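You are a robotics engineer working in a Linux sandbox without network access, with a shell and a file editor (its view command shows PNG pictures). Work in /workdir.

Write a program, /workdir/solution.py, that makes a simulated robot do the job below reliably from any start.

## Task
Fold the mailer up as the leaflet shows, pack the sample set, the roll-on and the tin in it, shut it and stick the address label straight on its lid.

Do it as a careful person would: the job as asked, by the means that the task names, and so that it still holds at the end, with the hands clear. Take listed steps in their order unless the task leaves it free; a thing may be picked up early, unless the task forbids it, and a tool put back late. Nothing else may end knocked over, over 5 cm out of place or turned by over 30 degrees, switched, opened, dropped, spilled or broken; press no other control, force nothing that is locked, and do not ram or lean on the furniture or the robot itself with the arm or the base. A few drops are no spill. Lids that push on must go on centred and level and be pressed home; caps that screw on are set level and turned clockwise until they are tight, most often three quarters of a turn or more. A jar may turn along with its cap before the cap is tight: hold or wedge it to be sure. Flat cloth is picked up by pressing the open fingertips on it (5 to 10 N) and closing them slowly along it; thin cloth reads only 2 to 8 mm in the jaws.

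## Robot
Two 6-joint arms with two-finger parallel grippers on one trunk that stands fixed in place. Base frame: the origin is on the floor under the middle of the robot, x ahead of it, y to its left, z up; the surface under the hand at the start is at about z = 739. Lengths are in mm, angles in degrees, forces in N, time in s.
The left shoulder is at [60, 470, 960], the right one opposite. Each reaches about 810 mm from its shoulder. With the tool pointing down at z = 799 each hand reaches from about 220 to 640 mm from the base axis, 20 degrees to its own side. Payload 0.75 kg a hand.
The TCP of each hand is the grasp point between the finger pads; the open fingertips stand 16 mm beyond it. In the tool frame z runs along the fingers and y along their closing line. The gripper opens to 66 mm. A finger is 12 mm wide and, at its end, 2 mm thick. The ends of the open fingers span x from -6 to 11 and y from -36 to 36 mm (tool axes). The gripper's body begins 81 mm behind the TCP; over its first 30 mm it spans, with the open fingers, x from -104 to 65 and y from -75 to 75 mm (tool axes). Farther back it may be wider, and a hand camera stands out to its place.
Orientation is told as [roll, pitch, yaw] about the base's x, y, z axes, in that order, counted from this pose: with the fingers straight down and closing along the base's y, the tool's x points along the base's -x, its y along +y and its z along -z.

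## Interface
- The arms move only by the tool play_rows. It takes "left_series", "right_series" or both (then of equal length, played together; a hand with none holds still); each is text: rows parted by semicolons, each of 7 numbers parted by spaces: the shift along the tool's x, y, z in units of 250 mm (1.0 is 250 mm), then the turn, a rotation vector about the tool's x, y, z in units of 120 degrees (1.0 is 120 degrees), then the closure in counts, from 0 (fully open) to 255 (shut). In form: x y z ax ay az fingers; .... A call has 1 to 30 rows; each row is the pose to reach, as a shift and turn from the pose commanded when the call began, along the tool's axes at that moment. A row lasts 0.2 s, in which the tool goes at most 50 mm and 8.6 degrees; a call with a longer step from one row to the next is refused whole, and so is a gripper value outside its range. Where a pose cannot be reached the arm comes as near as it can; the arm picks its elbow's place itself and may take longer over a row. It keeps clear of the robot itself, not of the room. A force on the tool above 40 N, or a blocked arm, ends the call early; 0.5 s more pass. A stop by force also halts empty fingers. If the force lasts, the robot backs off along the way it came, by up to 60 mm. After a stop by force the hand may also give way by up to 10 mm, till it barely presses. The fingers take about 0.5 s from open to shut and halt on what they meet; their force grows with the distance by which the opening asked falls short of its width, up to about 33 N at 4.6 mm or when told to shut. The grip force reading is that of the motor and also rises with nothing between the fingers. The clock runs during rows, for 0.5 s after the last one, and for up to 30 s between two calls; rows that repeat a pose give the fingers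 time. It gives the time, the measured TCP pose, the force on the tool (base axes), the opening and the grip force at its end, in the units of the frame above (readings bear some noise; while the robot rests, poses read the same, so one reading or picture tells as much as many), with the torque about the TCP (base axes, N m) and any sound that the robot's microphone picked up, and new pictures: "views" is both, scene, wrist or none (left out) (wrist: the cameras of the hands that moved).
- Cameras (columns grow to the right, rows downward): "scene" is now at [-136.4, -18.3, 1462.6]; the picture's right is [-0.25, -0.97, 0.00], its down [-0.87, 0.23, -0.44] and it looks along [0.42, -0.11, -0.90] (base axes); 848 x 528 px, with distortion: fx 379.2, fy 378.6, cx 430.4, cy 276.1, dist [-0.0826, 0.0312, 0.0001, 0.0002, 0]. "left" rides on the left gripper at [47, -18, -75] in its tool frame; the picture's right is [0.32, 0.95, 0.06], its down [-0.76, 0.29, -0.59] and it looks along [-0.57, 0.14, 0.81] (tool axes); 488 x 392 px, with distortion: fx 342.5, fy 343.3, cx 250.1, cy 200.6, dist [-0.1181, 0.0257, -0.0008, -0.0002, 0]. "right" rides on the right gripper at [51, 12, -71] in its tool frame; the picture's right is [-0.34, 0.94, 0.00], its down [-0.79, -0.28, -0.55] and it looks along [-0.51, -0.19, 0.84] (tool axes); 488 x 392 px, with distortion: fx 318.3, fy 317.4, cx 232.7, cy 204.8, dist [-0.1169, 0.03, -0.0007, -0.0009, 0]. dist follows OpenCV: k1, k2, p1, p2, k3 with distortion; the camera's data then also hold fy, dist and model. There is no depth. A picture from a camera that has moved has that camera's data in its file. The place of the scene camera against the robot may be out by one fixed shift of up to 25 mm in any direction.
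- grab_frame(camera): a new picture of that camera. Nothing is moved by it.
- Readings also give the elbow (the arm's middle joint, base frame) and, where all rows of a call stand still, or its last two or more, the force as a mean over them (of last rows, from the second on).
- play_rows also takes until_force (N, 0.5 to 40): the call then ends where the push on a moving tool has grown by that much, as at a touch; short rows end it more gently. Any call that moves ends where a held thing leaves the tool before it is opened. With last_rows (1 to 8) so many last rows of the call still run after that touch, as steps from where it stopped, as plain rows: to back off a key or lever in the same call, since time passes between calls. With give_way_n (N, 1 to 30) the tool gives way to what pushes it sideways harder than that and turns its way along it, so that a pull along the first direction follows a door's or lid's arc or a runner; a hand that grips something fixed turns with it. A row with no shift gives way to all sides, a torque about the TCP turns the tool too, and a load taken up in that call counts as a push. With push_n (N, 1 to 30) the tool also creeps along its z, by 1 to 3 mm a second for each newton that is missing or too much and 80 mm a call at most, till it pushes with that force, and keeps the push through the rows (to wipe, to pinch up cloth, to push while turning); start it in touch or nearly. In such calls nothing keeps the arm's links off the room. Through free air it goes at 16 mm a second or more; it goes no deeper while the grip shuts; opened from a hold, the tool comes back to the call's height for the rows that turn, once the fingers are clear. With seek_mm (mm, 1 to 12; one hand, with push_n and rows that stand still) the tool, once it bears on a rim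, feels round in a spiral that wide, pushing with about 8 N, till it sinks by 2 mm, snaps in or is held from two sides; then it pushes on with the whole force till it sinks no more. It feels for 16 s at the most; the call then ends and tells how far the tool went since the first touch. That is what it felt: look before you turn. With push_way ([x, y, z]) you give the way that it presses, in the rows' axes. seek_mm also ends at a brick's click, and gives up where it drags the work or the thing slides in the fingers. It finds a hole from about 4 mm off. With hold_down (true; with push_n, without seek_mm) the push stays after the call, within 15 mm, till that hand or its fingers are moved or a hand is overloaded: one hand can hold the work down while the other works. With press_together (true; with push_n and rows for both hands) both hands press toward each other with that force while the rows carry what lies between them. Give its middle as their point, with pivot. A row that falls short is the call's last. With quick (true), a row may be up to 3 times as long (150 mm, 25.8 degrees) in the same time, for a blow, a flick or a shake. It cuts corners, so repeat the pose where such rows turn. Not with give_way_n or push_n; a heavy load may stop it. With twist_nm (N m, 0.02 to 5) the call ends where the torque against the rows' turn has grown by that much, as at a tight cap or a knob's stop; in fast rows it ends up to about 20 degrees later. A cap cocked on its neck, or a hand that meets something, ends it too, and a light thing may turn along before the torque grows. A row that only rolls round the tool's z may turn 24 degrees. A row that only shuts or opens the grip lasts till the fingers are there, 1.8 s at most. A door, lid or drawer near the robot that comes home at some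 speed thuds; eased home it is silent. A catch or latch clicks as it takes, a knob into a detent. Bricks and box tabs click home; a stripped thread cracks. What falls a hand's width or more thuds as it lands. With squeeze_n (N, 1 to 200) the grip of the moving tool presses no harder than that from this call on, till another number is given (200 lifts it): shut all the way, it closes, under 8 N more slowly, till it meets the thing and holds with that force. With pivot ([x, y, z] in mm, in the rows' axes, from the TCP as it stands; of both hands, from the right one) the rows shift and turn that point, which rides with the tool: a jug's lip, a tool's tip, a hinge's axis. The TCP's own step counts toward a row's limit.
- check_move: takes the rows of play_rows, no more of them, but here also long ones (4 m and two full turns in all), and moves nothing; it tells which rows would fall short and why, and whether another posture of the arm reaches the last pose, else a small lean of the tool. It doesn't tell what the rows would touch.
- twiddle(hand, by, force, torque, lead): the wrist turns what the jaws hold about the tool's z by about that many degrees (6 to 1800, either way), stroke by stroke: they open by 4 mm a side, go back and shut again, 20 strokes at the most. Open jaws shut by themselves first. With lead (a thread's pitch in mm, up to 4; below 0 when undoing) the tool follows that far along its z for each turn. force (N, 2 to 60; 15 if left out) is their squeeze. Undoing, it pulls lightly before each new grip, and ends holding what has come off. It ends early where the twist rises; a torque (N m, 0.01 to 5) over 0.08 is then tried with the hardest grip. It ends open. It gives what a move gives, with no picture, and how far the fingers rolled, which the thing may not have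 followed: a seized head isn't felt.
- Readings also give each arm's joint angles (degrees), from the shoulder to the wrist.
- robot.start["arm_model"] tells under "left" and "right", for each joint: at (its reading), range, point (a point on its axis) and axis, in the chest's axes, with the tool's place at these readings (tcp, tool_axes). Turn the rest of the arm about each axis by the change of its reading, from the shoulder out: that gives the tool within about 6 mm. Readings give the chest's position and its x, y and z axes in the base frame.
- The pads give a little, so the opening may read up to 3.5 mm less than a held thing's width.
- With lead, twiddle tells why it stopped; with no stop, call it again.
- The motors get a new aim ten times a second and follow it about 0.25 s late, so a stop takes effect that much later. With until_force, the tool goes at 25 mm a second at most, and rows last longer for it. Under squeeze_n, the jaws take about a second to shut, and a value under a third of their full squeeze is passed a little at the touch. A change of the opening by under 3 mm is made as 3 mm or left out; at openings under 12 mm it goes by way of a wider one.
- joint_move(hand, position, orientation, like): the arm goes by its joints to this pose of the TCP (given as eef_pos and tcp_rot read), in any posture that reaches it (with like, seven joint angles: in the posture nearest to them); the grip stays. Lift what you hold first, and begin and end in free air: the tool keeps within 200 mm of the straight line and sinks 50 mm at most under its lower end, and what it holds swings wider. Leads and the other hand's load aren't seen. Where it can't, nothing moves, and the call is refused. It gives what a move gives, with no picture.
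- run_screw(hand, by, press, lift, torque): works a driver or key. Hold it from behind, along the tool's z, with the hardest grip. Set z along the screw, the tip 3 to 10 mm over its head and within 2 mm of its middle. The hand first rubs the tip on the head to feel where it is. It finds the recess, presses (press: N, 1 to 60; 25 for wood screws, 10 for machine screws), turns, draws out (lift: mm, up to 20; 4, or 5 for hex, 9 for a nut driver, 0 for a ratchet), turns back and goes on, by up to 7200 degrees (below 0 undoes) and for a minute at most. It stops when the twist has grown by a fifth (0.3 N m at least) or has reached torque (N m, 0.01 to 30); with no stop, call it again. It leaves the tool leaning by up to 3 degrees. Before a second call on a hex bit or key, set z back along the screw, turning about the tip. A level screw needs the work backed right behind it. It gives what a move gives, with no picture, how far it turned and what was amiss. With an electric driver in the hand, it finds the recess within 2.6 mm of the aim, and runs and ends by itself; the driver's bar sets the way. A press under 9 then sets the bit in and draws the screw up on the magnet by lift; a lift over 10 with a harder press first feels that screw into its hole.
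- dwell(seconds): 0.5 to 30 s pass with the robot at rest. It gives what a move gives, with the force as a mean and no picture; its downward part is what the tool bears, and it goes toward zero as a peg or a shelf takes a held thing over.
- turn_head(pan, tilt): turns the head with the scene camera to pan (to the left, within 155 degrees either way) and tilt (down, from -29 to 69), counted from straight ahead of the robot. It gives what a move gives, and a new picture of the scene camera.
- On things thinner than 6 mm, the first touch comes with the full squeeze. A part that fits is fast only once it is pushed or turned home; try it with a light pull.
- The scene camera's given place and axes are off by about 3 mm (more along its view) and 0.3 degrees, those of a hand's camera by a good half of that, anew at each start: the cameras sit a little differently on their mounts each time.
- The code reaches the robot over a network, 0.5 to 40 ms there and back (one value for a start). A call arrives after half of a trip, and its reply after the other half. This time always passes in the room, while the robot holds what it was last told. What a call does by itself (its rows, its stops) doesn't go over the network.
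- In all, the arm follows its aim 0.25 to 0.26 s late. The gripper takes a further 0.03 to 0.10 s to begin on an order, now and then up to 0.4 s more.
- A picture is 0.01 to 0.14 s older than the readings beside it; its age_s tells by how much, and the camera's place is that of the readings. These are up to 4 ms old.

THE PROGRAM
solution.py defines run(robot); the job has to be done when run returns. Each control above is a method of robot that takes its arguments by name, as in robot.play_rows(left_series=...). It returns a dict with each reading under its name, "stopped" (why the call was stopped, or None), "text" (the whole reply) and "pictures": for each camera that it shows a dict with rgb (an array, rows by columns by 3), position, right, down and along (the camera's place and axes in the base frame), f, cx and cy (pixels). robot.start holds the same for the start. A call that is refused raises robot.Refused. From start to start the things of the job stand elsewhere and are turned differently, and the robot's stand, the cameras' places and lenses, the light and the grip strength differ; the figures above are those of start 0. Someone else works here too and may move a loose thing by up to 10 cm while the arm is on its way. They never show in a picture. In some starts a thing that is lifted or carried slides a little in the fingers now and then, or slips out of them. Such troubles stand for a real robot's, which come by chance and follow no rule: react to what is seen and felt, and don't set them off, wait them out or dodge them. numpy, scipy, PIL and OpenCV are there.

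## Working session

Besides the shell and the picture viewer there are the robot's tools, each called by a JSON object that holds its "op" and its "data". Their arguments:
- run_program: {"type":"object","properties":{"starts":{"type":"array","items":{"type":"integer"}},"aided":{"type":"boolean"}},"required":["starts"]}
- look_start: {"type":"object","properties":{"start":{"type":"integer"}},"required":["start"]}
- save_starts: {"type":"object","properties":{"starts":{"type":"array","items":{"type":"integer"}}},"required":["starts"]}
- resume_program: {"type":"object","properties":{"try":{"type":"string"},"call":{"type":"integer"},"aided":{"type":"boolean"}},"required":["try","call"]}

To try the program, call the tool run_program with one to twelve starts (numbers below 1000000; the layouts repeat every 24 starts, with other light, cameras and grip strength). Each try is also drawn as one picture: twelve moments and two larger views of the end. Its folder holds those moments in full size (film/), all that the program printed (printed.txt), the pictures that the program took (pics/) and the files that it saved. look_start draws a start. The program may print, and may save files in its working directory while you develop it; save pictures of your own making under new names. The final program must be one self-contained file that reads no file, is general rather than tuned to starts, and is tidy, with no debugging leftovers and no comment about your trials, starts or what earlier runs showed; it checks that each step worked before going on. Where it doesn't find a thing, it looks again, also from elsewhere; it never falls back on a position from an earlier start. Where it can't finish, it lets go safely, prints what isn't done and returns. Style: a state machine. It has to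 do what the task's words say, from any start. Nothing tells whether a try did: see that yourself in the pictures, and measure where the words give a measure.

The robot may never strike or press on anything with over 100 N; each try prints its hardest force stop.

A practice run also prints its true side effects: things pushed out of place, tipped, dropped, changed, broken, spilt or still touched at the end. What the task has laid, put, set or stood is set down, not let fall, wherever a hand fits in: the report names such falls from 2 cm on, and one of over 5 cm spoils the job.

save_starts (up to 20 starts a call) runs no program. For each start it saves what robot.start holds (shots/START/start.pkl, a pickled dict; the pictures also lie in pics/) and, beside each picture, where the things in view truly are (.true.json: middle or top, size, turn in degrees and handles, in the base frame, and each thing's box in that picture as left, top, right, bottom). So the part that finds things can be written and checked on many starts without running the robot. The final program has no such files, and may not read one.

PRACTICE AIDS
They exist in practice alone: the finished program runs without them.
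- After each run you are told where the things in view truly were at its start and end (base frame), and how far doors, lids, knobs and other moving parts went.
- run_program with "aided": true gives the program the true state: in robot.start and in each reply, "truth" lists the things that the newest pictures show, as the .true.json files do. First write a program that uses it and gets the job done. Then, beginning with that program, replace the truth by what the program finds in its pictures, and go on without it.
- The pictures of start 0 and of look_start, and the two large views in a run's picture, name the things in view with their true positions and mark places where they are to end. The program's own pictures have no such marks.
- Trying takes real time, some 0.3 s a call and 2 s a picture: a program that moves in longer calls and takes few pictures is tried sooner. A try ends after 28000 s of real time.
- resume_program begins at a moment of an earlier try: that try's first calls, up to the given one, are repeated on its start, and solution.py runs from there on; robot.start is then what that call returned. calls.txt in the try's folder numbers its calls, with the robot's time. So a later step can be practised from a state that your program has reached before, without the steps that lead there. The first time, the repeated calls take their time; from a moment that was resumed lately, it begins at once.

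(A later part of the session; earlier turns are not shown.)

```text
truly, at the start (base frame, mm): mailer middle [262.0, -52.0, 732.0], turned -126.0 degrees; sample set middle [572.0, 109.0, 739.0], turned 55.0 degrees; mailer inside top [265.0, -54.0, 734.0], turned -126.0 degrees; roll-on middle [447.0, 184.0, 739.0], turned -39.0 degrees; tin middle [259.0, 183.0, 739.0], turned 109.0 degrees; address label middle [542.0, -378.0, 806.0], turned -79.0 degrees; mailer left inner wall middle [387.0, 119.0, 732.0], turned to 0.0 degrees (shut 90.0, open 0.0); mailer left wall top middle [364.0, 88.0, 732.0], turned to 0.0 degrees (shut 90.0, open 0.0); mailer left front ear middle [259.0, 101.0, 732.0], turned to -0.0 degrees (shut 90.0, open 0.0); mailer left outer wall middle [341.0, 56.0, 732.0], turned to -0.0 degrees (shut 90.0, open 0.0); mailer back wall middle [339.0, -108.0, 732.0], turned to -0.0 degrees (shut 90.0, open 0.0); mailer right back ear middle [266.0, -205.0, 732.0], turned to 0.0 degrees (shut 90.0, open 0.0); mailer lid middle [414.0, -162.0, 732.0], turned to -0.0 degrees (shut 90.0, open 0.0); mailer right lid wing middle [347.0, -254.0, 732.0], turned to 0.0 degrees (shut 90.0, open 0.0); mailer left back ear middle [409.0, -9.0, 732.0], turned to 0.0 degrees (shut 90.0, open 0.0); mailer right outer wall middle [183.0, -160.0, 732.0], turned to -0.0 degrees (shut 90.0, open 0.0)
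truly, at the end (base frame, mm): address label middle [378.0, -34.0, 803.0], turned -90.0 degrees; mailer right wall top middle [375.0, -116.0, 803.0], turned to 93.7 degrees (shut 90.0, open 0.0); mailer left wall top middle [376.0, 75.0, 803.0], turned to 91.3 degrees (shut 90.0, open 0.0); mailer right outer wall middle [375.0, -119.0, 768.0], turned to 89.6 degrees (shut 90.0, open 0.0); mailer left outer wall middle [376.0, 78.0, 768.0], turned to 89.6 degrees (shut 90.0, open 0.0); mailer right inner wall middle [375.0, -112.0, 768.0], turned to 85.8 degrees (shut 90.0, open 0.0); mailer left lid wing middle [378.0, 66.0, 775.0], turned to 92.5 degrees (shut 90.0, open 0.0); mailer left inner wall middle [376.0, 71.0, 768.0], turned to 88.2 degrees (shut 90.0, open 0.0); label feeder middle [585.0, -370.0, 768.0], turned -79.0 degrees; mailer lid middle [376.0, -20.0, 801.0], turned to 91.4 degrees (shut 90.0, open 0.0); mailer front wall middle [316.0, -20.0, 768.0], turned to 89.4 degrees (shut 90.0, open 0.0); mailer tuck flap middle [319.0, -20.0, 767.0], turned to 88.2 degrees (shut 90.0, open 0.0); mailer back wall middle [434.0, -21.0, 768.0], turned to 90.9 degrees (shut 90.0, open 0.0); face cloth middle [301.0, -684.0, 757.0], its own corners [[277.0, -624.0, 736.0], [331.0, -725.0, 738.0], [359.0, -791.0, 736.0], [342.0, -641.0, 767.0]], 23% lying open
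truly, parts that move: mailer left inner wall turns from 90 (shut) to 0 (open) degrees: 0 at the start, 0 to 110.2 on the way, 88.2 at the end; mailer left wall top turns from 90 (shut) to 0 (open) degrees: 0 at the start, 0 to 91.4 on the way, 91.3 at the end; mailer left front ear turns from 90 (shut) to 0 (open) degrees: -0 at the start, -24.2 to 142.9 on the way, 89.5 at the end; mailer left outer wall turns from 90 (shut) to 0 (open) degrees: -0 at the start, -0 to 90.3 on the way, 89.6 at the end; mailer back wall turns from 90 (shut) to 0 (open) degrees: -0 at the start, -0 to 91.2 on the way, 90.9 at the end; mailer right back ear turns from 90 (shut) to 0 (open) degrees: 0 at the start, 0 to 146.1 on the way, 89.5 at the end; mailer lid turns from 90 (shut) to 0 (open) degrees: -0 at the start, -1.4 to 91.5 on the way, 91.4 at the end; mailer right lid wing turns from 90 (shut) to 0 (open) degrees: 0 at the start, -0.6 to 156.5 on the way, 92.9 at the end

start 130: the program ran to its end; ended at 1108 s after 665 calls; force stops 0; side effects: none; picture: runs/089_start130/film.png
truly, at the start (base frame, mm): mailer middle [261.0, -97.0, 733.0], turned -75.0 degrees; sample set middle [447.0, 176.0, 740.0], turned -167.0 degrees; mailer inside top [265.0, -96.0, 735.0], turned -75.0 degrees; roll-on middle [577.0, 78.0, 739.0], turned 128.0 degrees; tin middle [378.0, 246.0, 739.0], turned -71.0 degrees; address label middle [574.0, -323.0, 807.0], turned -93.0 degrees; mailer left back ear middle [320.0, 44.0, 733.0], turned to 0.0 degrees (shut 90.0, open 0.0); mailer left lid wing middle [413.0, 61.0, 733.0], turned to 0.0 degrees (shut 90.0, open 0.0); mailer left wall top middle [216.0, 70.0, 733.0], turned to 0.0 degrees (shut 90.0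, open 0.0); mailer left outer wall middle [226.0, 32.0, 733.0], turned to -0.0 degrees (shut 90.0, open 0.0); mailer left inner wall middle [206.0, 107.0, 733.0], turned to 0.0 degrees (shut 90.0, open 0.0); mailer right outer wall middle [296.0, -226.0, 733.0], turned to -0.0 degrees (shut 90.0, open 0.0); mailer right back ear middle [383.0, -190.0, 733.0], turned to 0.0 degrees (shut 90.0, open 0.0); mailer right wall top middle [307.0, -264.0, 733.0], turned to 0.0 degrees (shut 90.0, open 0.0); mailer back wall middle [353.0, -72.0, 733.0], turned to -0.0 degrees (shut 90.0, open 0.0); mailer lid middle [442.0, -48.0, 733.0], turned to -0.0 degrees (shut 90.0, open 0.0)
truly, at the end (base frame, mm): address label middle [378.0, -36.0, 804.0], turned -90.0 degrees; mailer right wall top middle [375.0, -117.0, 804.0], turned to 93.0 degrees (shut 90.0, open 0.0); mailer left wall top middle [374.0, 73.0, 804.0], turned to 93.6 degrees (shut 90.0, open 0.0); mailer right outer wall middle [375.0, -121.0, 769.0], turned to 89.6 degrees (shut 90.0, open 0.0); mailer left outer wall middle [374.0, 76.0, 769.0], turned to 89.6 degrees (shut 90.0, open 0.0); mailer right inner wall middle [375.0, -113.0, 769.0], turned to 86.4 degrees (shut 90.0, open 0.0); mailer left lid wing middle [376.0, 64.0, 776.0], turned to 92.5 degrees (shut 90.0, open 0.0); mailer left inner wall middle [374.0, 69.0, 769.0], turned to 85.8 degrees (shut 90.0, open 0.0); mailer lid middle [375.0, -22.0, 802.0], turned to 91.3 degrees (shut 90.0, open 0.0); label feeder middle [617.0, -325.0, 769.0], turned -93.0 degrees; mailer front wall middle [315.0, -22.0, 769.0], turned to 89.3 degrees (shut 90.0, open 0.0); mailer tuck flap middle [318.0, -22.0, 768.0], turned to 88.4 degrees (shut 90.0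, open 0.0); mailer back wall middle [433.0, -22.0, 769.0], turned to 91.0 degrees (shut 90.0, open 0.0); face cloth middle [370.0, -667.0, 758.0], its own corners [[340.0, -609.0, 737.0], [404.0, -704.0, 739.0], [439.0, -767.0, 737.0], [406.0, -619.0, 768.0]], 23% lying open
truly, parts that move: mailer left back ear turns from 90 (shut) to 0 (open) degrees: 0 at the start, 0 to 146.6 on the way, 89.5 at the end; mailer left lid wing turns from 90 (shut) to 0 (open) degrees: 0 at the start, -1.6 to 157.1 on the way, 92.5 at the end; mailer left wall top turns from 90 (shut) to 0 (open) degrees: 0 at the start, 0 to 94.7 on the way, 93.6 at the end; mailer left outer wall turns from 90 (shut) to 0 (open) degrees: -0 at the start, -0 to 90.1 on the way, 89.6 at the end; mailer left inner wall turns from 90 (shut) to 0 (open) degrees: 0 at the start, 0 to 110.2 on the way, 85.8 at the end; mailer right outer wall turns from 90 (shut) to 0 (open) degrees: -0 at the start, -0.1 to 90.4 on the way, 89.6 at the end; mailer right back ear turns from 90 (shut) to 0 (open) degrees: 0 at the start, 0 to 146.4 on the way, 89.5 at the end; mailer right wall top turns from 90 (shut) to 0 (open) degrees: 0 at the start, 0 to 94.1 on the way, 93 at the end
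FOLD_RIGHT_EARS: the right back ear stands at 1 degrees

start 131: the program ran to its end; ended at 1218 s after 716 calls; force stops 0; side effects: none; picture: runs/089_start131/film.png
truly, at the start (base frame, mm): mailer middle [297.0, -207.0, 741.0], turned -68.0 degrees; sample set middle [500.0, 32.0, 748.0], turned -92.0 degrees; mailer inside top [300.0, -205.0, 743.0], turned -68.0 degrees; roll-on middle [367.0, 103.0, 748.0], turned -45.0 degrees; tin middle [517.0, 150.0, 748.0], turned 43.0 degrees; address label middle [570.0, -426.0, 815.0], turned -94.0 degrees; mailer right back ear middle [429.0, -284.0, 741.0], turned to 0.0 degrees (shut 90.0, open 0.0); mailer right outer wall middle [347.0, -331.0, 741.0], turned to -0.0 degrees (shut 90.0, open 0.0); mailer right lid wing middle [513.0, -241.0, 741.0], turned to 0.0 degrees (shut 90.0, open 0.0); mailer right wall top middle [362.0, -367.0, 741.0], turned to 0.0 degrees (shut 90.0, open 0.0); mailer back wall middle [384.0, -171.0, 741.0], turned to -0.0 degrees (shut 90.0, open 0.0); mailer right inner wall middle [376.0, -402.0, 741.0], turned to 0.0 degrees (shut 90.0, open 0.0); mailer left back ear middle [337.0, -59.0, 741.0], turned to 0.0 degrees (shut 90.0, open 0.0); mailer left lid wing middle [428.0, -31.0, 741.0], turned to 0.0 degrees (shut 90.0, open 0.0); mailer left inner wall middle [217.0, -11.0, 741.0], turned to 0.0 degrees (shut 90.0, open 0.0); mailer lid middle [470.0, -136.0, 741.0], turned to -0.0 degrees (shut 90.0, open 0.0)
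truly, at the end (base frame, mm): address label middle [384.0, -29.0, 812.0], turned -89.0 degrees; mailer right wall top middle [382.0, -109.0, 812.0], turned to 93.0 degrees (shut 90.0, open 0.0); mailer left wall top middle [382.0, 81.0, 812.0], turned to 92.7 degrees (shut 90.0, open 0.0); mailer right outer wall middle [382.0, -112.0, 777.0], turned to 89.6 degrees (shut 90.0, open 0.0); mailer left outer wall middle [382.0, 85.0, 777.0], turned to 89.6 degrees (shut 90.0, open 0.0); mailer right inner wall middle [382.0, -105.0, 777.0], turned to 86.4 degrees (shut 90.0, open 0.0); mailer left lid wing middle [383.0, 72.0, 783.0], turned to 92.2 degrees (shut 90.0, open 0.0); mailer left inner wall middle [382.0, 78.0, 777.0], turned to 86.7 degrees (shut 90.0, open 0.0); mailer lid middle [383.0, -14.0, 810.0], turned to 91.3 degrees (shut 90.0, open 0.0); mailer front wall middle [323.0, -14.0, 776.0], turned to 89.4 degrees (shut 90.0, open 0.0); mailer tuck flap middle [326.0, -14.0, 775.0], turned to 88.3 degrees (shut 90.0, open 0.0); mailer back wall middle [441.0, -14.0, 777.0], turned to 91.0 degrees (shut 90.0, open 0.0); label feeder middle [613.0, -429.0, 777.0], turned -94.0 degrees
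truly, parts that move: mailer right back ear turns from 90 (shut) to 0 (open) degrees: 0 at the start, 0 to 147.8 on the way, 89.5 at the end; mailer right outer wall turns from 90 (shut) to 0 (open) degrees: -0 at the start, -0.1 to 90.4 on the way, 89.6 at the end; mailer right lid wing turns from 90 (shut) to 0 (open) degrees: 0 at the start, -0.3 to 159.3 on the way, 94.4 at the end; mailer right wall top turns from 90 (shut) to 0 (open) degrees: 0 at the start, 0 to 98 on the way, 93 at the end; mailer back wall turns from 90 (shut) to 0 (open) degrees: -0 at the start, -0 to 91.1 on the way, 91 at the end; mailer right inner wall turns from 90 (shut) to 0 (open) degrees: 0 at the start, 0 to 109.6 on the way, 86.4 at the end; mailer left back ear turns from 90 (shut) to 0 (open) degrees: 0 at the start, 0 to 146.5 on the way, 89.5 at the end; mailer left lid wing turns from 90 (shut) to 0 (open) degrees: 0 at the start, 0 to 155.1 on the way, 92.2 at the end
LAY_OUT: the sample set is not between the fingers
```

```bash
cd /workdir/dev; sed -n 175,502p src/60_hands.py
```

```text
        def way(fold, beyond, lean=12, opening=FULL_OPENING):
            point = apply(panel.swing(fold), (*panel.point(along, panel.length + beyond), 0))
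            return self.tip(point, attitude(spin, lean, heading(panel.outward)) @ turn("y", -rake), opening, finger)

        return way

    def crank_back_ear(self, far=50):
        """Lifts the flat left back ear off the table by friction on its free edge, so that it keeps a slight fold."""
        name = "left back ear"
        finger, arm = self.flap_finger(name, 76, 0), self.arms["left"]

        def inward(fold):
            return unit(finger(fold, 0).pose[:3, 3] - finger(fold, 1).pose[:3, 3])

        self.approach("left", lambda: [[finger(0, 8).raised(110), finger(0, 8)]])
        self.rig.move("left", *map(finger(0, 8).raised, (60, 10, 3)), finger(0, 8).raised(1).pushing((0, 0, -4)))
        table = 1 + arm.lag[2]
        against = finger(0, -4).raised(table)
        self.rig.move("left", finger(0, 8).raised(table), against, against, against.pushing(3 * inward(0)), speed=15)
        shift = arm.pose[:3, 3] - finger(0, 0).pose[:3, 3]
        self.rig.move("left", *(finger(fold, 0).shifted(shift).pushing(10 * inward(fold)) for fold in (0, 0, *steps(0, far, 9))), speed=100)
        self.rig.move("left", finger(far, 12), finger(25, 14), speed=100)
        self.leave("left", arm.aim.raised(80), looking_at={name: 18})

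    def lift_back_wall(self, far=80):
        """Slips a finger under the cranked left back ear, pinches the ear and lifts the back wall by it."""
        wall, ear = "back wall", "left back ear"
        finger = self.flap_finger(ear, 102, 0, 8)

        def grip(fold, bend, skew, lifting):
            mailer = self.mailer.folded({wall: fold, ear: bend})
            force = lifting * spring_force(wall, fold, 0, 90) * mailer.frame(wall)[:3, 2]
            return pinching(mailer, ear, (106, 122), 0, 0, skew).pushing(force)

        def plan(skew):
            rest = self.mailer.folds[wall] * (self.mailer.folds[wall] > 4)
            swing = self.mailer.place @ PANELS[wall].swing(rest) @ inverse(self.mailer.place)
            under = [finger(fold, beyond, 40).carried(swing) for fold, beyond in ((8, 14), (5, 6), (5, -7), (17, -14), (32, -22), (48, -28))]
            return ([under[0].raised(90), *under], [grip(fold, 51 - (fold - rest) / 3, skew, True) for fold in steps(rest, far, 6)],
                    [grip(fold, 28, skew, False) for fold in steps(far - 6, far - 38, 10)])

        under, lift, lower = self.approach("left", self.easiest("left", plan, (-22, -16, -10, -27)))
        self.rig.move("left", *under[:2])
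        self.rig.move("left", *under[1:], lift[0].opened(8), lift[0], speed=50)
        self.rig.move("left", *lift, speed=80)
        self.rig.wait(SETTING_TIME)
        self.rig.move("left", *lower, lower[-1].opened(20), speed=80)
        self.leave("left", lower[-1].opened(20).withdrawn(70), looking_at={wall: set_after(far), ear: 27})

    def lift_front_wall(self, far=58):
        """Rocks the blank by its back wall, so that a finger gets under the front wall, and bends that wall up."""
        name, axes = "front wall", attitude(90, 18, 90)
        finger = self.flap_finger(name, 25, 90, 20)

        def rocking(degrees):
            point = apply(PANELS["back wall"].swing(self.mailer.folds["back wall"] - degrees), (118, 50, CARD + 2))
            return self.tip(point, axes, FULL_OPENING, -1)

        def under(fold, force):
            return finger(fold, -11, 18).pushing(force * self.mailer.place[:3, :3] @ (cos(fold / 2), 0, sin(fold / 2)))

        self.approach("right", lambda: [[finger(19, 11, 18).raised(100), finger(19, 11, 18)]])
        self.approach("left", lambda: [[rocking(0).shifted((-40, 60, 70)), rocking(0)]], "back wall")
        self.rig.move("right", finger(19, 11, 18))
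        self.rig.move("left", rocking(-20), rocking(0), rocking(13), speed=60)
        self.rig.move("right", under(11, 0), speed=40)
        self.rig.move("left", rocking(0), rocking(-10), speed=25)
        floor = self.tip((28, 50, CARD + 2), axes)
        self.rig.move_both({"left": [floor.raised(40), floor.raised(12), floor, floor.pushing((0, 0, -10)), floor.pushing((0, 0, -20))],
                            "right": [*(under(11, force) for force in (0, 0, 1.5, 3)), *(under(fold, 3.5) for fold in steps(11, far, 6))]}, 80)
        self.arms["left"].hold = Hold.PRESS
        self.rig.wait(SETTING_TIME / 2)
        self.leave("right", under(30, 0), finger(17, 9, 18), finger(17, 9, 18).raised(90), looking_at={name: set_after(far)})

    def fold_front_wall(self, far):
        name = "front wall"
        finger = self.flap_finger(name, 25, 90, 20)

        def over(fold, rest):
            beyond, lean = (np.interp(fold, (rest - 6, rest + 25, rest + 60, 160), values) for values in ((-1, -6, -12, -12), (13, 15, 20, 35)))
            force = spring_force(name, fold, 0, 71 + beyond) * self.mailer.folded({name: max(fold, 60)}).frame(name)[:3, 2]
            return finger(fold, beyond, lean, np.interp(fold, (60, 110), (66, 30))).pushing(force)

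        def plan():
            rest = self.mailer.folds[name]
            start = finger(rest - 8, 8, 13)
            return [start.raised(110), start], [over(fold, rest) for fold in steps(rest - 8, far, 6)]

        down, ways = self.approach("right", plan)
        self.rig.move("right", *down)
        self.rig.move("right", *ways, speed=80)
        self.rig.wait(SETTING_TIME)
        back = [finger(fold, -12, 25, 30) for fold in steps(far, 75, 10)]
        self.leave("right", *back, back[-1].raised(70), looking_at={name: set_after(far - 5), "right front ear": -11, "left front ear": -11})

    def behind_back_wall(self, fold, gap=0.0):
        """The left hand's jaws round the back wall's edge, with the rear finger on the wall."""
        axes = turn("x", np.interp(fold, (28, 70), (25, 0))) @ turn("z", np.interp(fold, (28, 90), (-11, -15))) @ attitude(0, 90, 90)
        along, depth, opening = (np.interp(fold, (45, 85), values) for values in ((116, 121), (12, 25), (50, 14)))
        return fingertip_at((along, 95 - depth, -gap), axes, opening, 1).carried(self.mailer.folded({"back wall": fold}).frame("back wall"))

    def hold_back_wall(self, upright=92):
        """Raises the back wall with a finger of the left hand behind it, and shuts the jaws on it."""
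        def plan():
            rest = self.mailer.folds["back wall"]
            start, folds = self.behind_back_wall(rest, 6), steps(rest, upright, 6)
            return [start.withdrawn(90), start], [way.pushing(-spring_force("back wall", fold, rest, 57) * way.pose[:3, 1])
                                                  for fold, way in zip(folds, map(self.behind_back_wall, folds))]

        near, lift = self.approach("left", plan, "back wall")
        shut = Way(lift[-1].pose @ pose((0, (lift[-1].opening - CARD) / 2, 0)), 0, lift[-1].push)
        self.rig.move("left", *near)
        self.rig.move("left", *lift, shut, shut, speed=80)
        self.arms["left"].hold = Hold.BACK_WALL
        self.bear_down("left")
        self.eyes.expect({"back wall": 90, "left back ear": 4})

    def release(self, side):
        """A back wall that no side wall holds up yet is lowered till it rests."""
        if self.arms[side].hold != Hold.BACK_WALL or self.mailer.folds["right outer wall"] > 80:
            super().release(side)
            return
        rest = self.behind_back_wall(set_after(90), 8)
        self.arms[side].hold = None
        self.rig.move(side, *map(self.behind_back_wall, steps(90, set_after(90), 6)), rest, speed=80)
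        self.leave(side, rest.withdrawn(90), looking_at={"back wall": set_after(90)})

    def hold_front_wall(self):
        def grip(fold, opening):
            return pinching(self.mailer.folded({"front wall": fold}), "front wall", (-104, -50), -90, opening, 22)

        def plan():
            near = grip(self.mailer.folds["front wall"], 26)
            return [near.withdrawn(90), near], [grip(89, 12), grip(89, 0), grip(89, 0)]

        near, shut = self.approach("right", plan)
        self.rig.move("right", *near, *shut)
        self.arms["right"].hold = Hold.FRONT_WALL
        self.bear_down("right")

    def bear_down(self, side):
        """Presses the mailer on the table by the wall that this hand grips."""
        arm = self.arms[side]
        if arm.opening < CARD / 4:
            arm.hold = None
            raise Trouble(f"the {side} hand has no hold of the wall")
        self.rig.move(side, Way(arm.pose).pushing((0, 0, -HOLDING_FORCE[arm.hold])))

    def roll_in(self, side, name, along, far):
        """One finger folds a back ear or a wing in while the other comes to back the upright panel that it hangs on."""
        s = SIDES[side]

        def way(fold, gap=0.0, swerve=0.0):
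            mailer, radius = self.mailer.folded({name: fold}), np.interp(fold, (20, 60, 120), (44, 40, 32))
            spin, lean, toward = (np.interp(fold, (0, 90), values) for values in ((-66 - swerve, -84), (54, 63), (62 + swerve, 84)))
            force = spring_force(name, fold, self.mailer.folds[name], radius) * mailer.frame(name)[:3, 2] * (gap == 0)
            wall = mailer.frame(PANELS[name].parent)
            force -= min(0, force @ wall[:3, 2]) * wall[:3, 2]
            leading = on_face(mailer, name, PANELS[name].point(along, radius), attitude(s * spin, lean, s * toward), gap)
            return astride(leading.pushing(force), wall, np.interp(fold, (30, 80, 110, 135), (0, 9, 9, 0)) + gap)

        def plan(swerve):
            rest = self.mailer.folds[name]
            near = way(rest, 10, swerve)
            return [near.withdrawn(60), near], [way(fold, 0, swerve) for fold in steps(rest, far, 7)]

        near, over = self.approach(side, self.easiest(side, plan, (0, 5, 10)), name)
        self.rig.move(side, *near)
        self.rig.move(side, *over, speed=80)
        self.rig.wait(SETTING_TIME)
        self.leave(side, way(120, 4), way(100, 4), way(90, 10), way(90, 10).withdrawn(80), looking_at={name: set_after(far - 4)})

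    def roll_back_ear(self, side, far):
        self.roll_in(side, side + " back ear", 104, far)

    def roll_wing(self, side, far):
        self.roll_in(side, side + " lid wing", 198, far)

    def twist(self, side, name, point, spin, skew, far, lead=0.0):
        """Takes a flap by its faces, turns it well over, and lets go where it will come to rest.

        The lead (degrees) takes the front wall inward against the push of its bent ear."""
        def grip(fold, opening=0.0, lead=0.0):
            rest, wall = self.mailer.folds[name], self.mailer.folds["front wall"]
            mailer = self.mailer.folded({name: fold, "front wall": np.interp(fold, (rest, rest + 30), (wall, min(wall, 88))) + lead})
            return pinching(mailer, name, point, spin, opening, skew)

        def plan(least):
            rest = max(self.mailer.folds[name], least)
            return ([grip(rest, 32).withdrawn(75), grip(rest, 32)],
                    [grip(fold, 0, np.interp(fold, (far - 55, far), (0, lead))) for fold in steps(rest, far, 6.5)])

        near, over = self.approach(side, self.easiest(side, plan, (-20, -3)), name)
        self.rig.move(side, *near, over[0], *over)
        self.rig.wait(SETTING_TIME)
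        rest = min(far - 35, 90)
        back, free = [grip(fold, 0, lead) for fold in steps(far, rest, 6.5)], grip(rest - 6, 28, lead)
        self.leave(side, *back, free, free.withdrawn(80), looking_at={name: set_after(far - 4)})

    def twist_front_ear(self, side, far):
        wall_is_free = self.arms["right"].hold != Hold.FRONT_WALL
        self.twist(side, side + " front ear", (-107, SIDES[side] * 133), 0, SIDES[side] * 104, far, 10 * wall_is_free)

    def twist_wing(self, side, far):
        self.twist(side, side + " lid wing", (203, SIDES[side] * 131), 0, SIDES[side] * -60, far)

    def twist_tuck(self, far):
        self.twist("right", "tuck flap", (284, -66), 90, -70, far)

    def side_finger(self, side, finger, v, z, lean, opening):
        """A fingertip (the inner one +1, the outer one -1) at a side wall, the jaws closing across the wall.

        The tool is never quite upright, which would take the forearm's roll to its limit."""
        s, short = SIDES[side], max(0, self.arms[side].offsets[3] + 0.5)
        rake = np.interp(v, (100, 200), (0, 6)) + np.interp(lean, (0, 25), (-11 - 0.8 * short, 0))
        return self.tip((-35, s * v, z), attitude(180, max(lean, short / 2), s * 90) @ turn("y", rake), opening, s * finger)

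    def raise_side(self, side, tilt):
        """The other hand tilts the mailer, so that a finger gets under this side wall and bends it up and over."""
        holder, outer, top = self.arms[OTHER[side]], side + " outer wall", side + " wall top"

        def finger(v, z, lean=35):
            return self.side_finger(side, -1, v, z, lean, FULL_OPENING)

        def under(fold, gap=0.0):
            """From 90 degrees on, the outer wall stands and the rest bends over its top."""
            v, z = 71 * vec(cos(min(fold, 90)), sin(min(fold, 90))) + 58 * vec(cos(fold), sin(fold)) + (98.3, 1.5)
            return finger(v + (1.5 + gap) * sin(fold), z - (1.5 + gap) * cos(fold))

        self.approach(side, lambda: [[finger(260, 120, 25), finger(260, 8, 25), under(90), under(185), self.riding(side, RIDING_LEAN)]])
        level, edge = holder.aim, self.mailer.place @ spot(0, -SIDES[side] * 99)
        self.rig.move(side, finger(260, 8, 25))
        self.rig.move(holder.side, level.carried(edge @ pose(axes=turn("x", SIDES[side] * tilt)) @ inverse(edge)).pushing((0, 0, -2)), speed=10)
        self.rig.move(side, finger(241, 5, 27), finger(234, 12, 28), finger(228, 28, 30), speed=50)
        self.rig.move(holder.side, level, speed=10)
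        self.rig.move(side, *map(under, steps(22, 185, 12)), speed=90)
        self.rig.wait(SETTING_TIME)
        self.rig.move(side, *map(under, steps(175, 130, 15)), finger(125, 122), finger(170, 105), finger(215, 125))
        self.eyes.expect({outer: set_after(90), top: 35, side + " inner wall": 15})
        self.eyes.observe(side, outer, top, outer)

    def riding(self, side, lean, share=1.0):
        """The inner finger's pad on the inner edge of a side wall's top, with a share of the force that creases it."""
        depth, slack, inward = (np.interp(lean, (0, RIDING_LEAN), values) for values in ((20, 7), (0, 3.5), (0, 9)))
        way = self.side_finger(side, 1, 90.5 - depth * sin(lean), 74 - depth * cos(lean), lean, (9.3 + slack + depth * sin(lean)) / cos(lean))
        return way.pushing(share * self.mailer.place[:3, :3] @ (0, -SIDES[side] * inward, -np.interp(lean, (0, 50), (8, 21))))

    def roll_side(self, side, goal):
        """Rolls a raised side wall up over the ears, creases its top and rolls on; half way, the mailer is slid to the goal."""
        arm, riding = self.arms[side], partial(self.riding, side)
        up = [self.side_finger(side, 1, *key) for key in ((225, 140, 42, 0), (225, 36, 42, 0), (180, 40, 42, 0), (163, 62, 50, 15),
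                                                          (135, 83, 60, 35), (100, 92, 68, 55), (86, 86, RIDING_LEAN, 58))]
        onward = [riding(35), *(riding(lean).carried(goal @ inverse(self.mailer.place)) for lean in (35, 0))]
        if arm.room(arm.q, [arm.aim, *up, *onward]) < 1:
            self.prepare(side, *up, *onward)
        self.rig.move(side, *up[:2])
        self.rig.move(side, *up[1:], *(riding(RIDING_LEAN, share) for share in steps(0, 1, 0.125)), speed=70)
        self.rig.wait(SETTING_TIME)
        self.rig.move(side, *map(riding, steps(RIDING_LEAN, 35, 9)), riding(35, 0.4), speed=70)
        if gap(self.mailer.place, goal)[0] > 20:
            self.drag(SIDES, self.mailer.place, goal)
            self.bear_down(OTHER[side])
            self.eyes.mailer = self.mailer.moved(goal)
        self.rig.move(side, *map(riding, steps(35, 0, 9)), speed=70)
        self.eyes.expect({f"{side} {name}": 90 for name in ("outer wall", "wall top", "front ear", "back ear")} | {side + " inner wall": 65})
        self.eyes.observe()

    def latch_side(self, side):
        """Squeezes the inner wall's foot out to its slots and works the wall down till the tabs click in."""
        arm, clicks = self.arms[side], self.rig.clicks

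        def clamp(z, opening):
            return self.side_finger(side, -1, 99.8, z, 0, opening)

        self.rig.move(side, clamp(60, 22), clamp(40, 30), clamp(12, 38), speed=50)
        self.rig.move(side, clamp(13, 20), clamp(15, 9), clamp(16, 9).opened(0), speed=15)
        self.rig.wait(SETTING_TIME / 2)
        self.rig.move(side, clamp(15, 11).opened(16), clamp(35, 11).opened(16), speed=40)
        for squeeze in (15, 10, 7):
            if self.rig.clicks == clicks:
                self.rig.move(side, clamp(35, 11).opened(16), clamp(35, 9).opened(0), squeeze_n=squeeze)
                for force in (20, 28):
                    self.rig.move(side, Way(arm.pose).pushing((0, 0, -force)), speed=40)
                self.rig.move(side, Way(arm.pose), Way(arm.pose, 16), squeeze_n=FULL_SQUEEZE)

    def seat_side(self, side):
        """Presses a side wall's top down till the tabs are fully home, and lets go of the wall."""
        lift = [self.side_finger(side, 1, *key) for key in ((86, 80, 0, 20), (86, 84, 35, 35), (86, 82, RIDING_LEAN, 58))]
        self.rig.move(side, *lift, *(self.riding(side, RIDING_LEAN, share) for share in steps(0, 1, 0.125)), speed=70)
        self.rig.wait(SETTING_TIME / 2)
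        self.eyes.expect({side + " wall top": 86, side + " inner wall": 94})
        away = [self.side_finger(side, 1, *key) for key in ((95, 105, 50, 58), (110, 140, 25, 58))]
        self.leave(side, lift[-1], *away, looking_at={side + " outer wall": 90})

    def lid_axes(self, fold):
        return turn("y", np.interp(fold, (0, 55), (0, -20))) @ attitude(90, 40, -90)

    def on_lid(self, fold):
        way = on_face(self.mailer.folded({"lid": fold}), "lid", (208, -35), self.lid_axes(fold))
        return Way(way.pose @ pose((0, FULL_OPENING / 2, 0)), FULL_OPENING)

    def tuck_in(self):
        """With one finger on the tuck flap and one behind the lid, leads the flap in behind the front wall."""
        def fork(lid, tuck, gap=0.0):
            mailer = self.mailer.folded({"lid": lid, "tuck flap": tuck})
            leading = on_face(mailer, "tuck flap", (284, -35), self.lid_axes(lid), gap)
            return astride(leading, mailer.frame("lid"), np.interp(tuck, (70, 100), (8, 1)) + gap)

        def plan():
            lid, tuck = self.mailer.folds["lid"], self.mailer.folds["tuck flap"]
            keys = np.array([(lid, tuck), (np.clip(lid, 25, 46), max(tuck, 80)), (45, 104), (51, 121), (61, 121), (67, 108)])
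            above = fork(lid, tuck, 10)
            return ([above.withdrawn(60).shifted((0, -80, 0)), above.withdrawn(50), above],
                    [fork(*(a + (b - a) * t)) for a, b in zip(keys, keys[1:]) for t in (1 / 3, 2 / 3, 1)], [self.on_lid(92)])

        near, lead, _ = self.approach("right", plan, "tuck flap")
        self.rig.move("right", *near)
        self.rig.move("right", *lead, self.on_lid(69), self.on_lid(72), speed=60)

    def press_lid(self):
        if gap(self.arms["right"].pose, self.on_lid(72).pose)[0] > 30:
            self.approach("right", lambda: [[self.on_lid(72).raised(60), self.on_lid(92)]])
        level = 181 - self.mailer.folds["back wall"]
        self.rig.move("right", *map(self.on_lid, steps(72, level, 5)), self.on_lid(level).pushing((0, 0, -6)), speed=60)
        self.rig.wait(SETTING_TIME)
        self.eyes.expect({"left lid wing": 90, "right lid wing": 90})
        self.leave("right", self.on_lid(level).raised(80), looking_at={"lid": 91, "tuck flap": 89})
```

```bash
cd /workdir/runs/089_start125; ls pics | grep png | tail -75 | tr '\n' ' '; cat ../../dev/mont.py; sed -n 575,612p calls.txt | cut -c1-110
```

```text
531_left.png 532_scene.png 534_left.png 537_scene.png 538_scene.png 542_left.png 560_left.png 561_scene.png 563_left.png 566_scene.png 570_right.png 571_scene.png 576_scene.png 580_left.png 581_scene.png 586_left.png 587_scene.png 592_left.png 593_scene.png 599_left.png 600_scene.png 605_left.png 606_scene.png 615_right.png 616_scene.png 621_right.png 622_scene.png 627_right.png 628_scene.png 634_right.png 635_scene.png 640_right.png 641_scene.png 646_right.png 647_scene.png 649_scene.png 653_right.png 654_scene.png 664_right.png 665_scene.png 667_scene.png 671_left.png 672_scene.png 678_right.png 679_scene.png 689_right.png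 690_scene.png 692_scene.png 696_left.png 697_scene.png 703_right.png 704_scene.png 714_right.png 715_scene.png 717_scene.png 721_left.png 722_scene.png 728_right.png 729_scene.png 739_right.png 740_scene.png 742_scene.png 746_left.png 747_scene.png 753_right.png 754_scene.png 764_right.png 765_scene.png 767_scene.png 771_left.png 772_scene.png 778_right.png 779_scene.png 789_right.png 790_scene.png import sys, cv2, numpy as np, os
# usage: mont.py cols width files...
cols=int(sys.argv[1]); w=int(sys.argv[2]); ims=[]
for f in sys.argv[3:]:
    crop=None
    if '@' in f: f,c=f.split('@'); crop=[int(x) for x in c.split(',')]
    a=cv2.imread(f)
    if crop is None and os.environ.get('CROP') and a.shape[1]>700: crop=[int(x) for x in os.environ['CROP'].split(',')]
    if crop: a=a[crop[1]:crop[3],crop[0]:crop[2]]
    a=cv2.resize(a,(w,int(a.shape[0]*w/a.shape[1])),interpolation=cv2.INTER_AREA if w<a.shape[1] else cv2.INTER_CUBIC)
    cv2.putText(a,os.path.basename(f)[:-4],(3,14),0,0.5,(0,255,255),1); ims.append(a)
h=max(a.shape[0] for a in ims)
ims=[np.pad(a,((0,h-a.shape[0]),(0,0),(0,0))) for a in ims]
while len(ims)%cols: ims.append(ims[0]*0)
cv2.imwrite('/workdir/pics/m.png',np.vstack([np.hstack(ims[i:i+cols]) for i in range(0,len(ims),cols)]))
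575 915.8 s play_rows
576 916.5 s play_rows
577 918.0 s play_rows
578 920.7 s play_rows
579 921.8 s play_rows
580 925.0 s joint_move
581 926.7 s play_rows
582 927.7 s dwell
583 927.7 s grab_frame
584 927.8 s grab_frame
585 935.5 s play_rows
586 944.0 s dwell
587 946.9 s play_rows
588 947.9 s dwell
589 947.9 s grab_frame
590 948.0 s grab_frame
591 950.9 s play_rows
592 954.2 s joint_move
593 955.7 s play_rows
594 956.7 s dwell
595 956.7 s grab_frame
596 956.8 s grab_frame
597 958.9 s play_rows
598 962.0 s play_rows
599 970.5 s dwell
600 972.4 s play_rows
601 973.4 s dwell
602 973.4 s grab_frame
603 973.4 s grab_frame
604 976.1 s play_rows
605 977.3 s joint_move
606 978.8 s play_rows
607 979.8 s dwell
608 979.8 s grab_frame
609 979.9 s grab_frame
610 986.4 s play_rows
611 994.9 s dwell
612 997.6 s play_rows
```

```bash
cd /workdir/runs/089_start125/pics; CROP=300,190,580,414 python3 /workdir/dev/mont.py 4 380 560_left.png 605_left.png 647_scene.png 654_scene.png 665_scene.png 664_right.png 671_left.png 690_scene.png
```

```text
(no output)
```

View /workdir/pics/m.png

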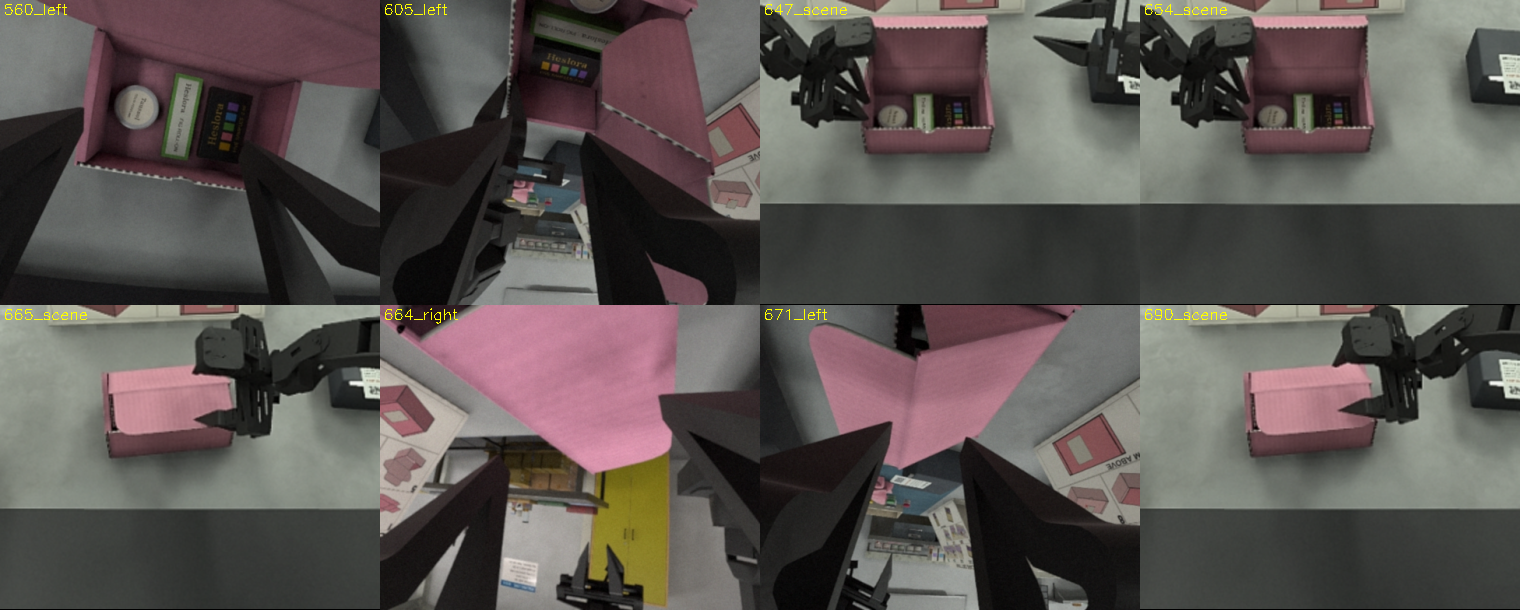

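```bash
cd /workdir/runs/089_start125; sed -n 618,665p calls.txt | cut -c1-110 | tr '\n' ';'; ls film; cd pics; CROP=340,200,500,330 python3 /workdir/dev/mont.py 3 500 654_scene.png 665_scene.png 667_scene.png 671_left.png 696_left.png 678_right.png
```

```text
618 1004.7 s joint_move;619 1006.2 s play_rows;620 1007.2 s dwell;621 1007.2 s grab_frame;622 1007.3 s grab_frame;623 1010.1 s play_rows;624 1015.9 s play_rows;625 1016.9 s play_rows;626 1018.8 s play_rows;627 1019.9 s play_rows;628 1021.8 s play_rows;629 1030.3 s dwell;630 1031.6 s play_rows;631 1032.6 s dwell;632 1032.6 s grab_frame;633 1032.7 s grab_frame;634 1036.4 s play_rows;635 1036.4 s grab_frame;636 1038.6 s joint_move;637 1040.5 s play_rows;638 1041.5 s dwell;639 1041.5 s grab_frame;640 1041.5 s grab_frame;641 1044.0 s play_rows;642 1044.7 s play_rows;643 1045.6 s joint_move;644 1046.9 s play_rows;645 1047.9 s dwell;646 1047.9 s grab_frame;647 1048.0 s grab_frame;648 1050.7 s play_rows;649 1055.1 s play_rows;650 1056.0 s play_rows;651 1058.0 s play_rows;652 1059.1 s play_rows;653 1060.8 s play_rows;654 1069.3 s dwell;655 1070.8 s play_rows;656 1071.8 s dwell;657 1071.8 s grab_frame;658 1071.9 s grab_frame;659 1075.6 s play_rows;660 1075.6 s grab_frame;661 1077.7 s joint_move;662 1079.5 s play_rows;663 1080.5 s dwell;664 1080.5 s grab_frame;665 1080.5 s grab_frame;00_0s.png
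01_304s.png
02_490s.png
03_741s.png
04_856s.png
05_957s.png
06_1033s.png
07_1081s.png
08_1119s.png
09_1158s.png
10_1192s.png
11_1231s.png
```

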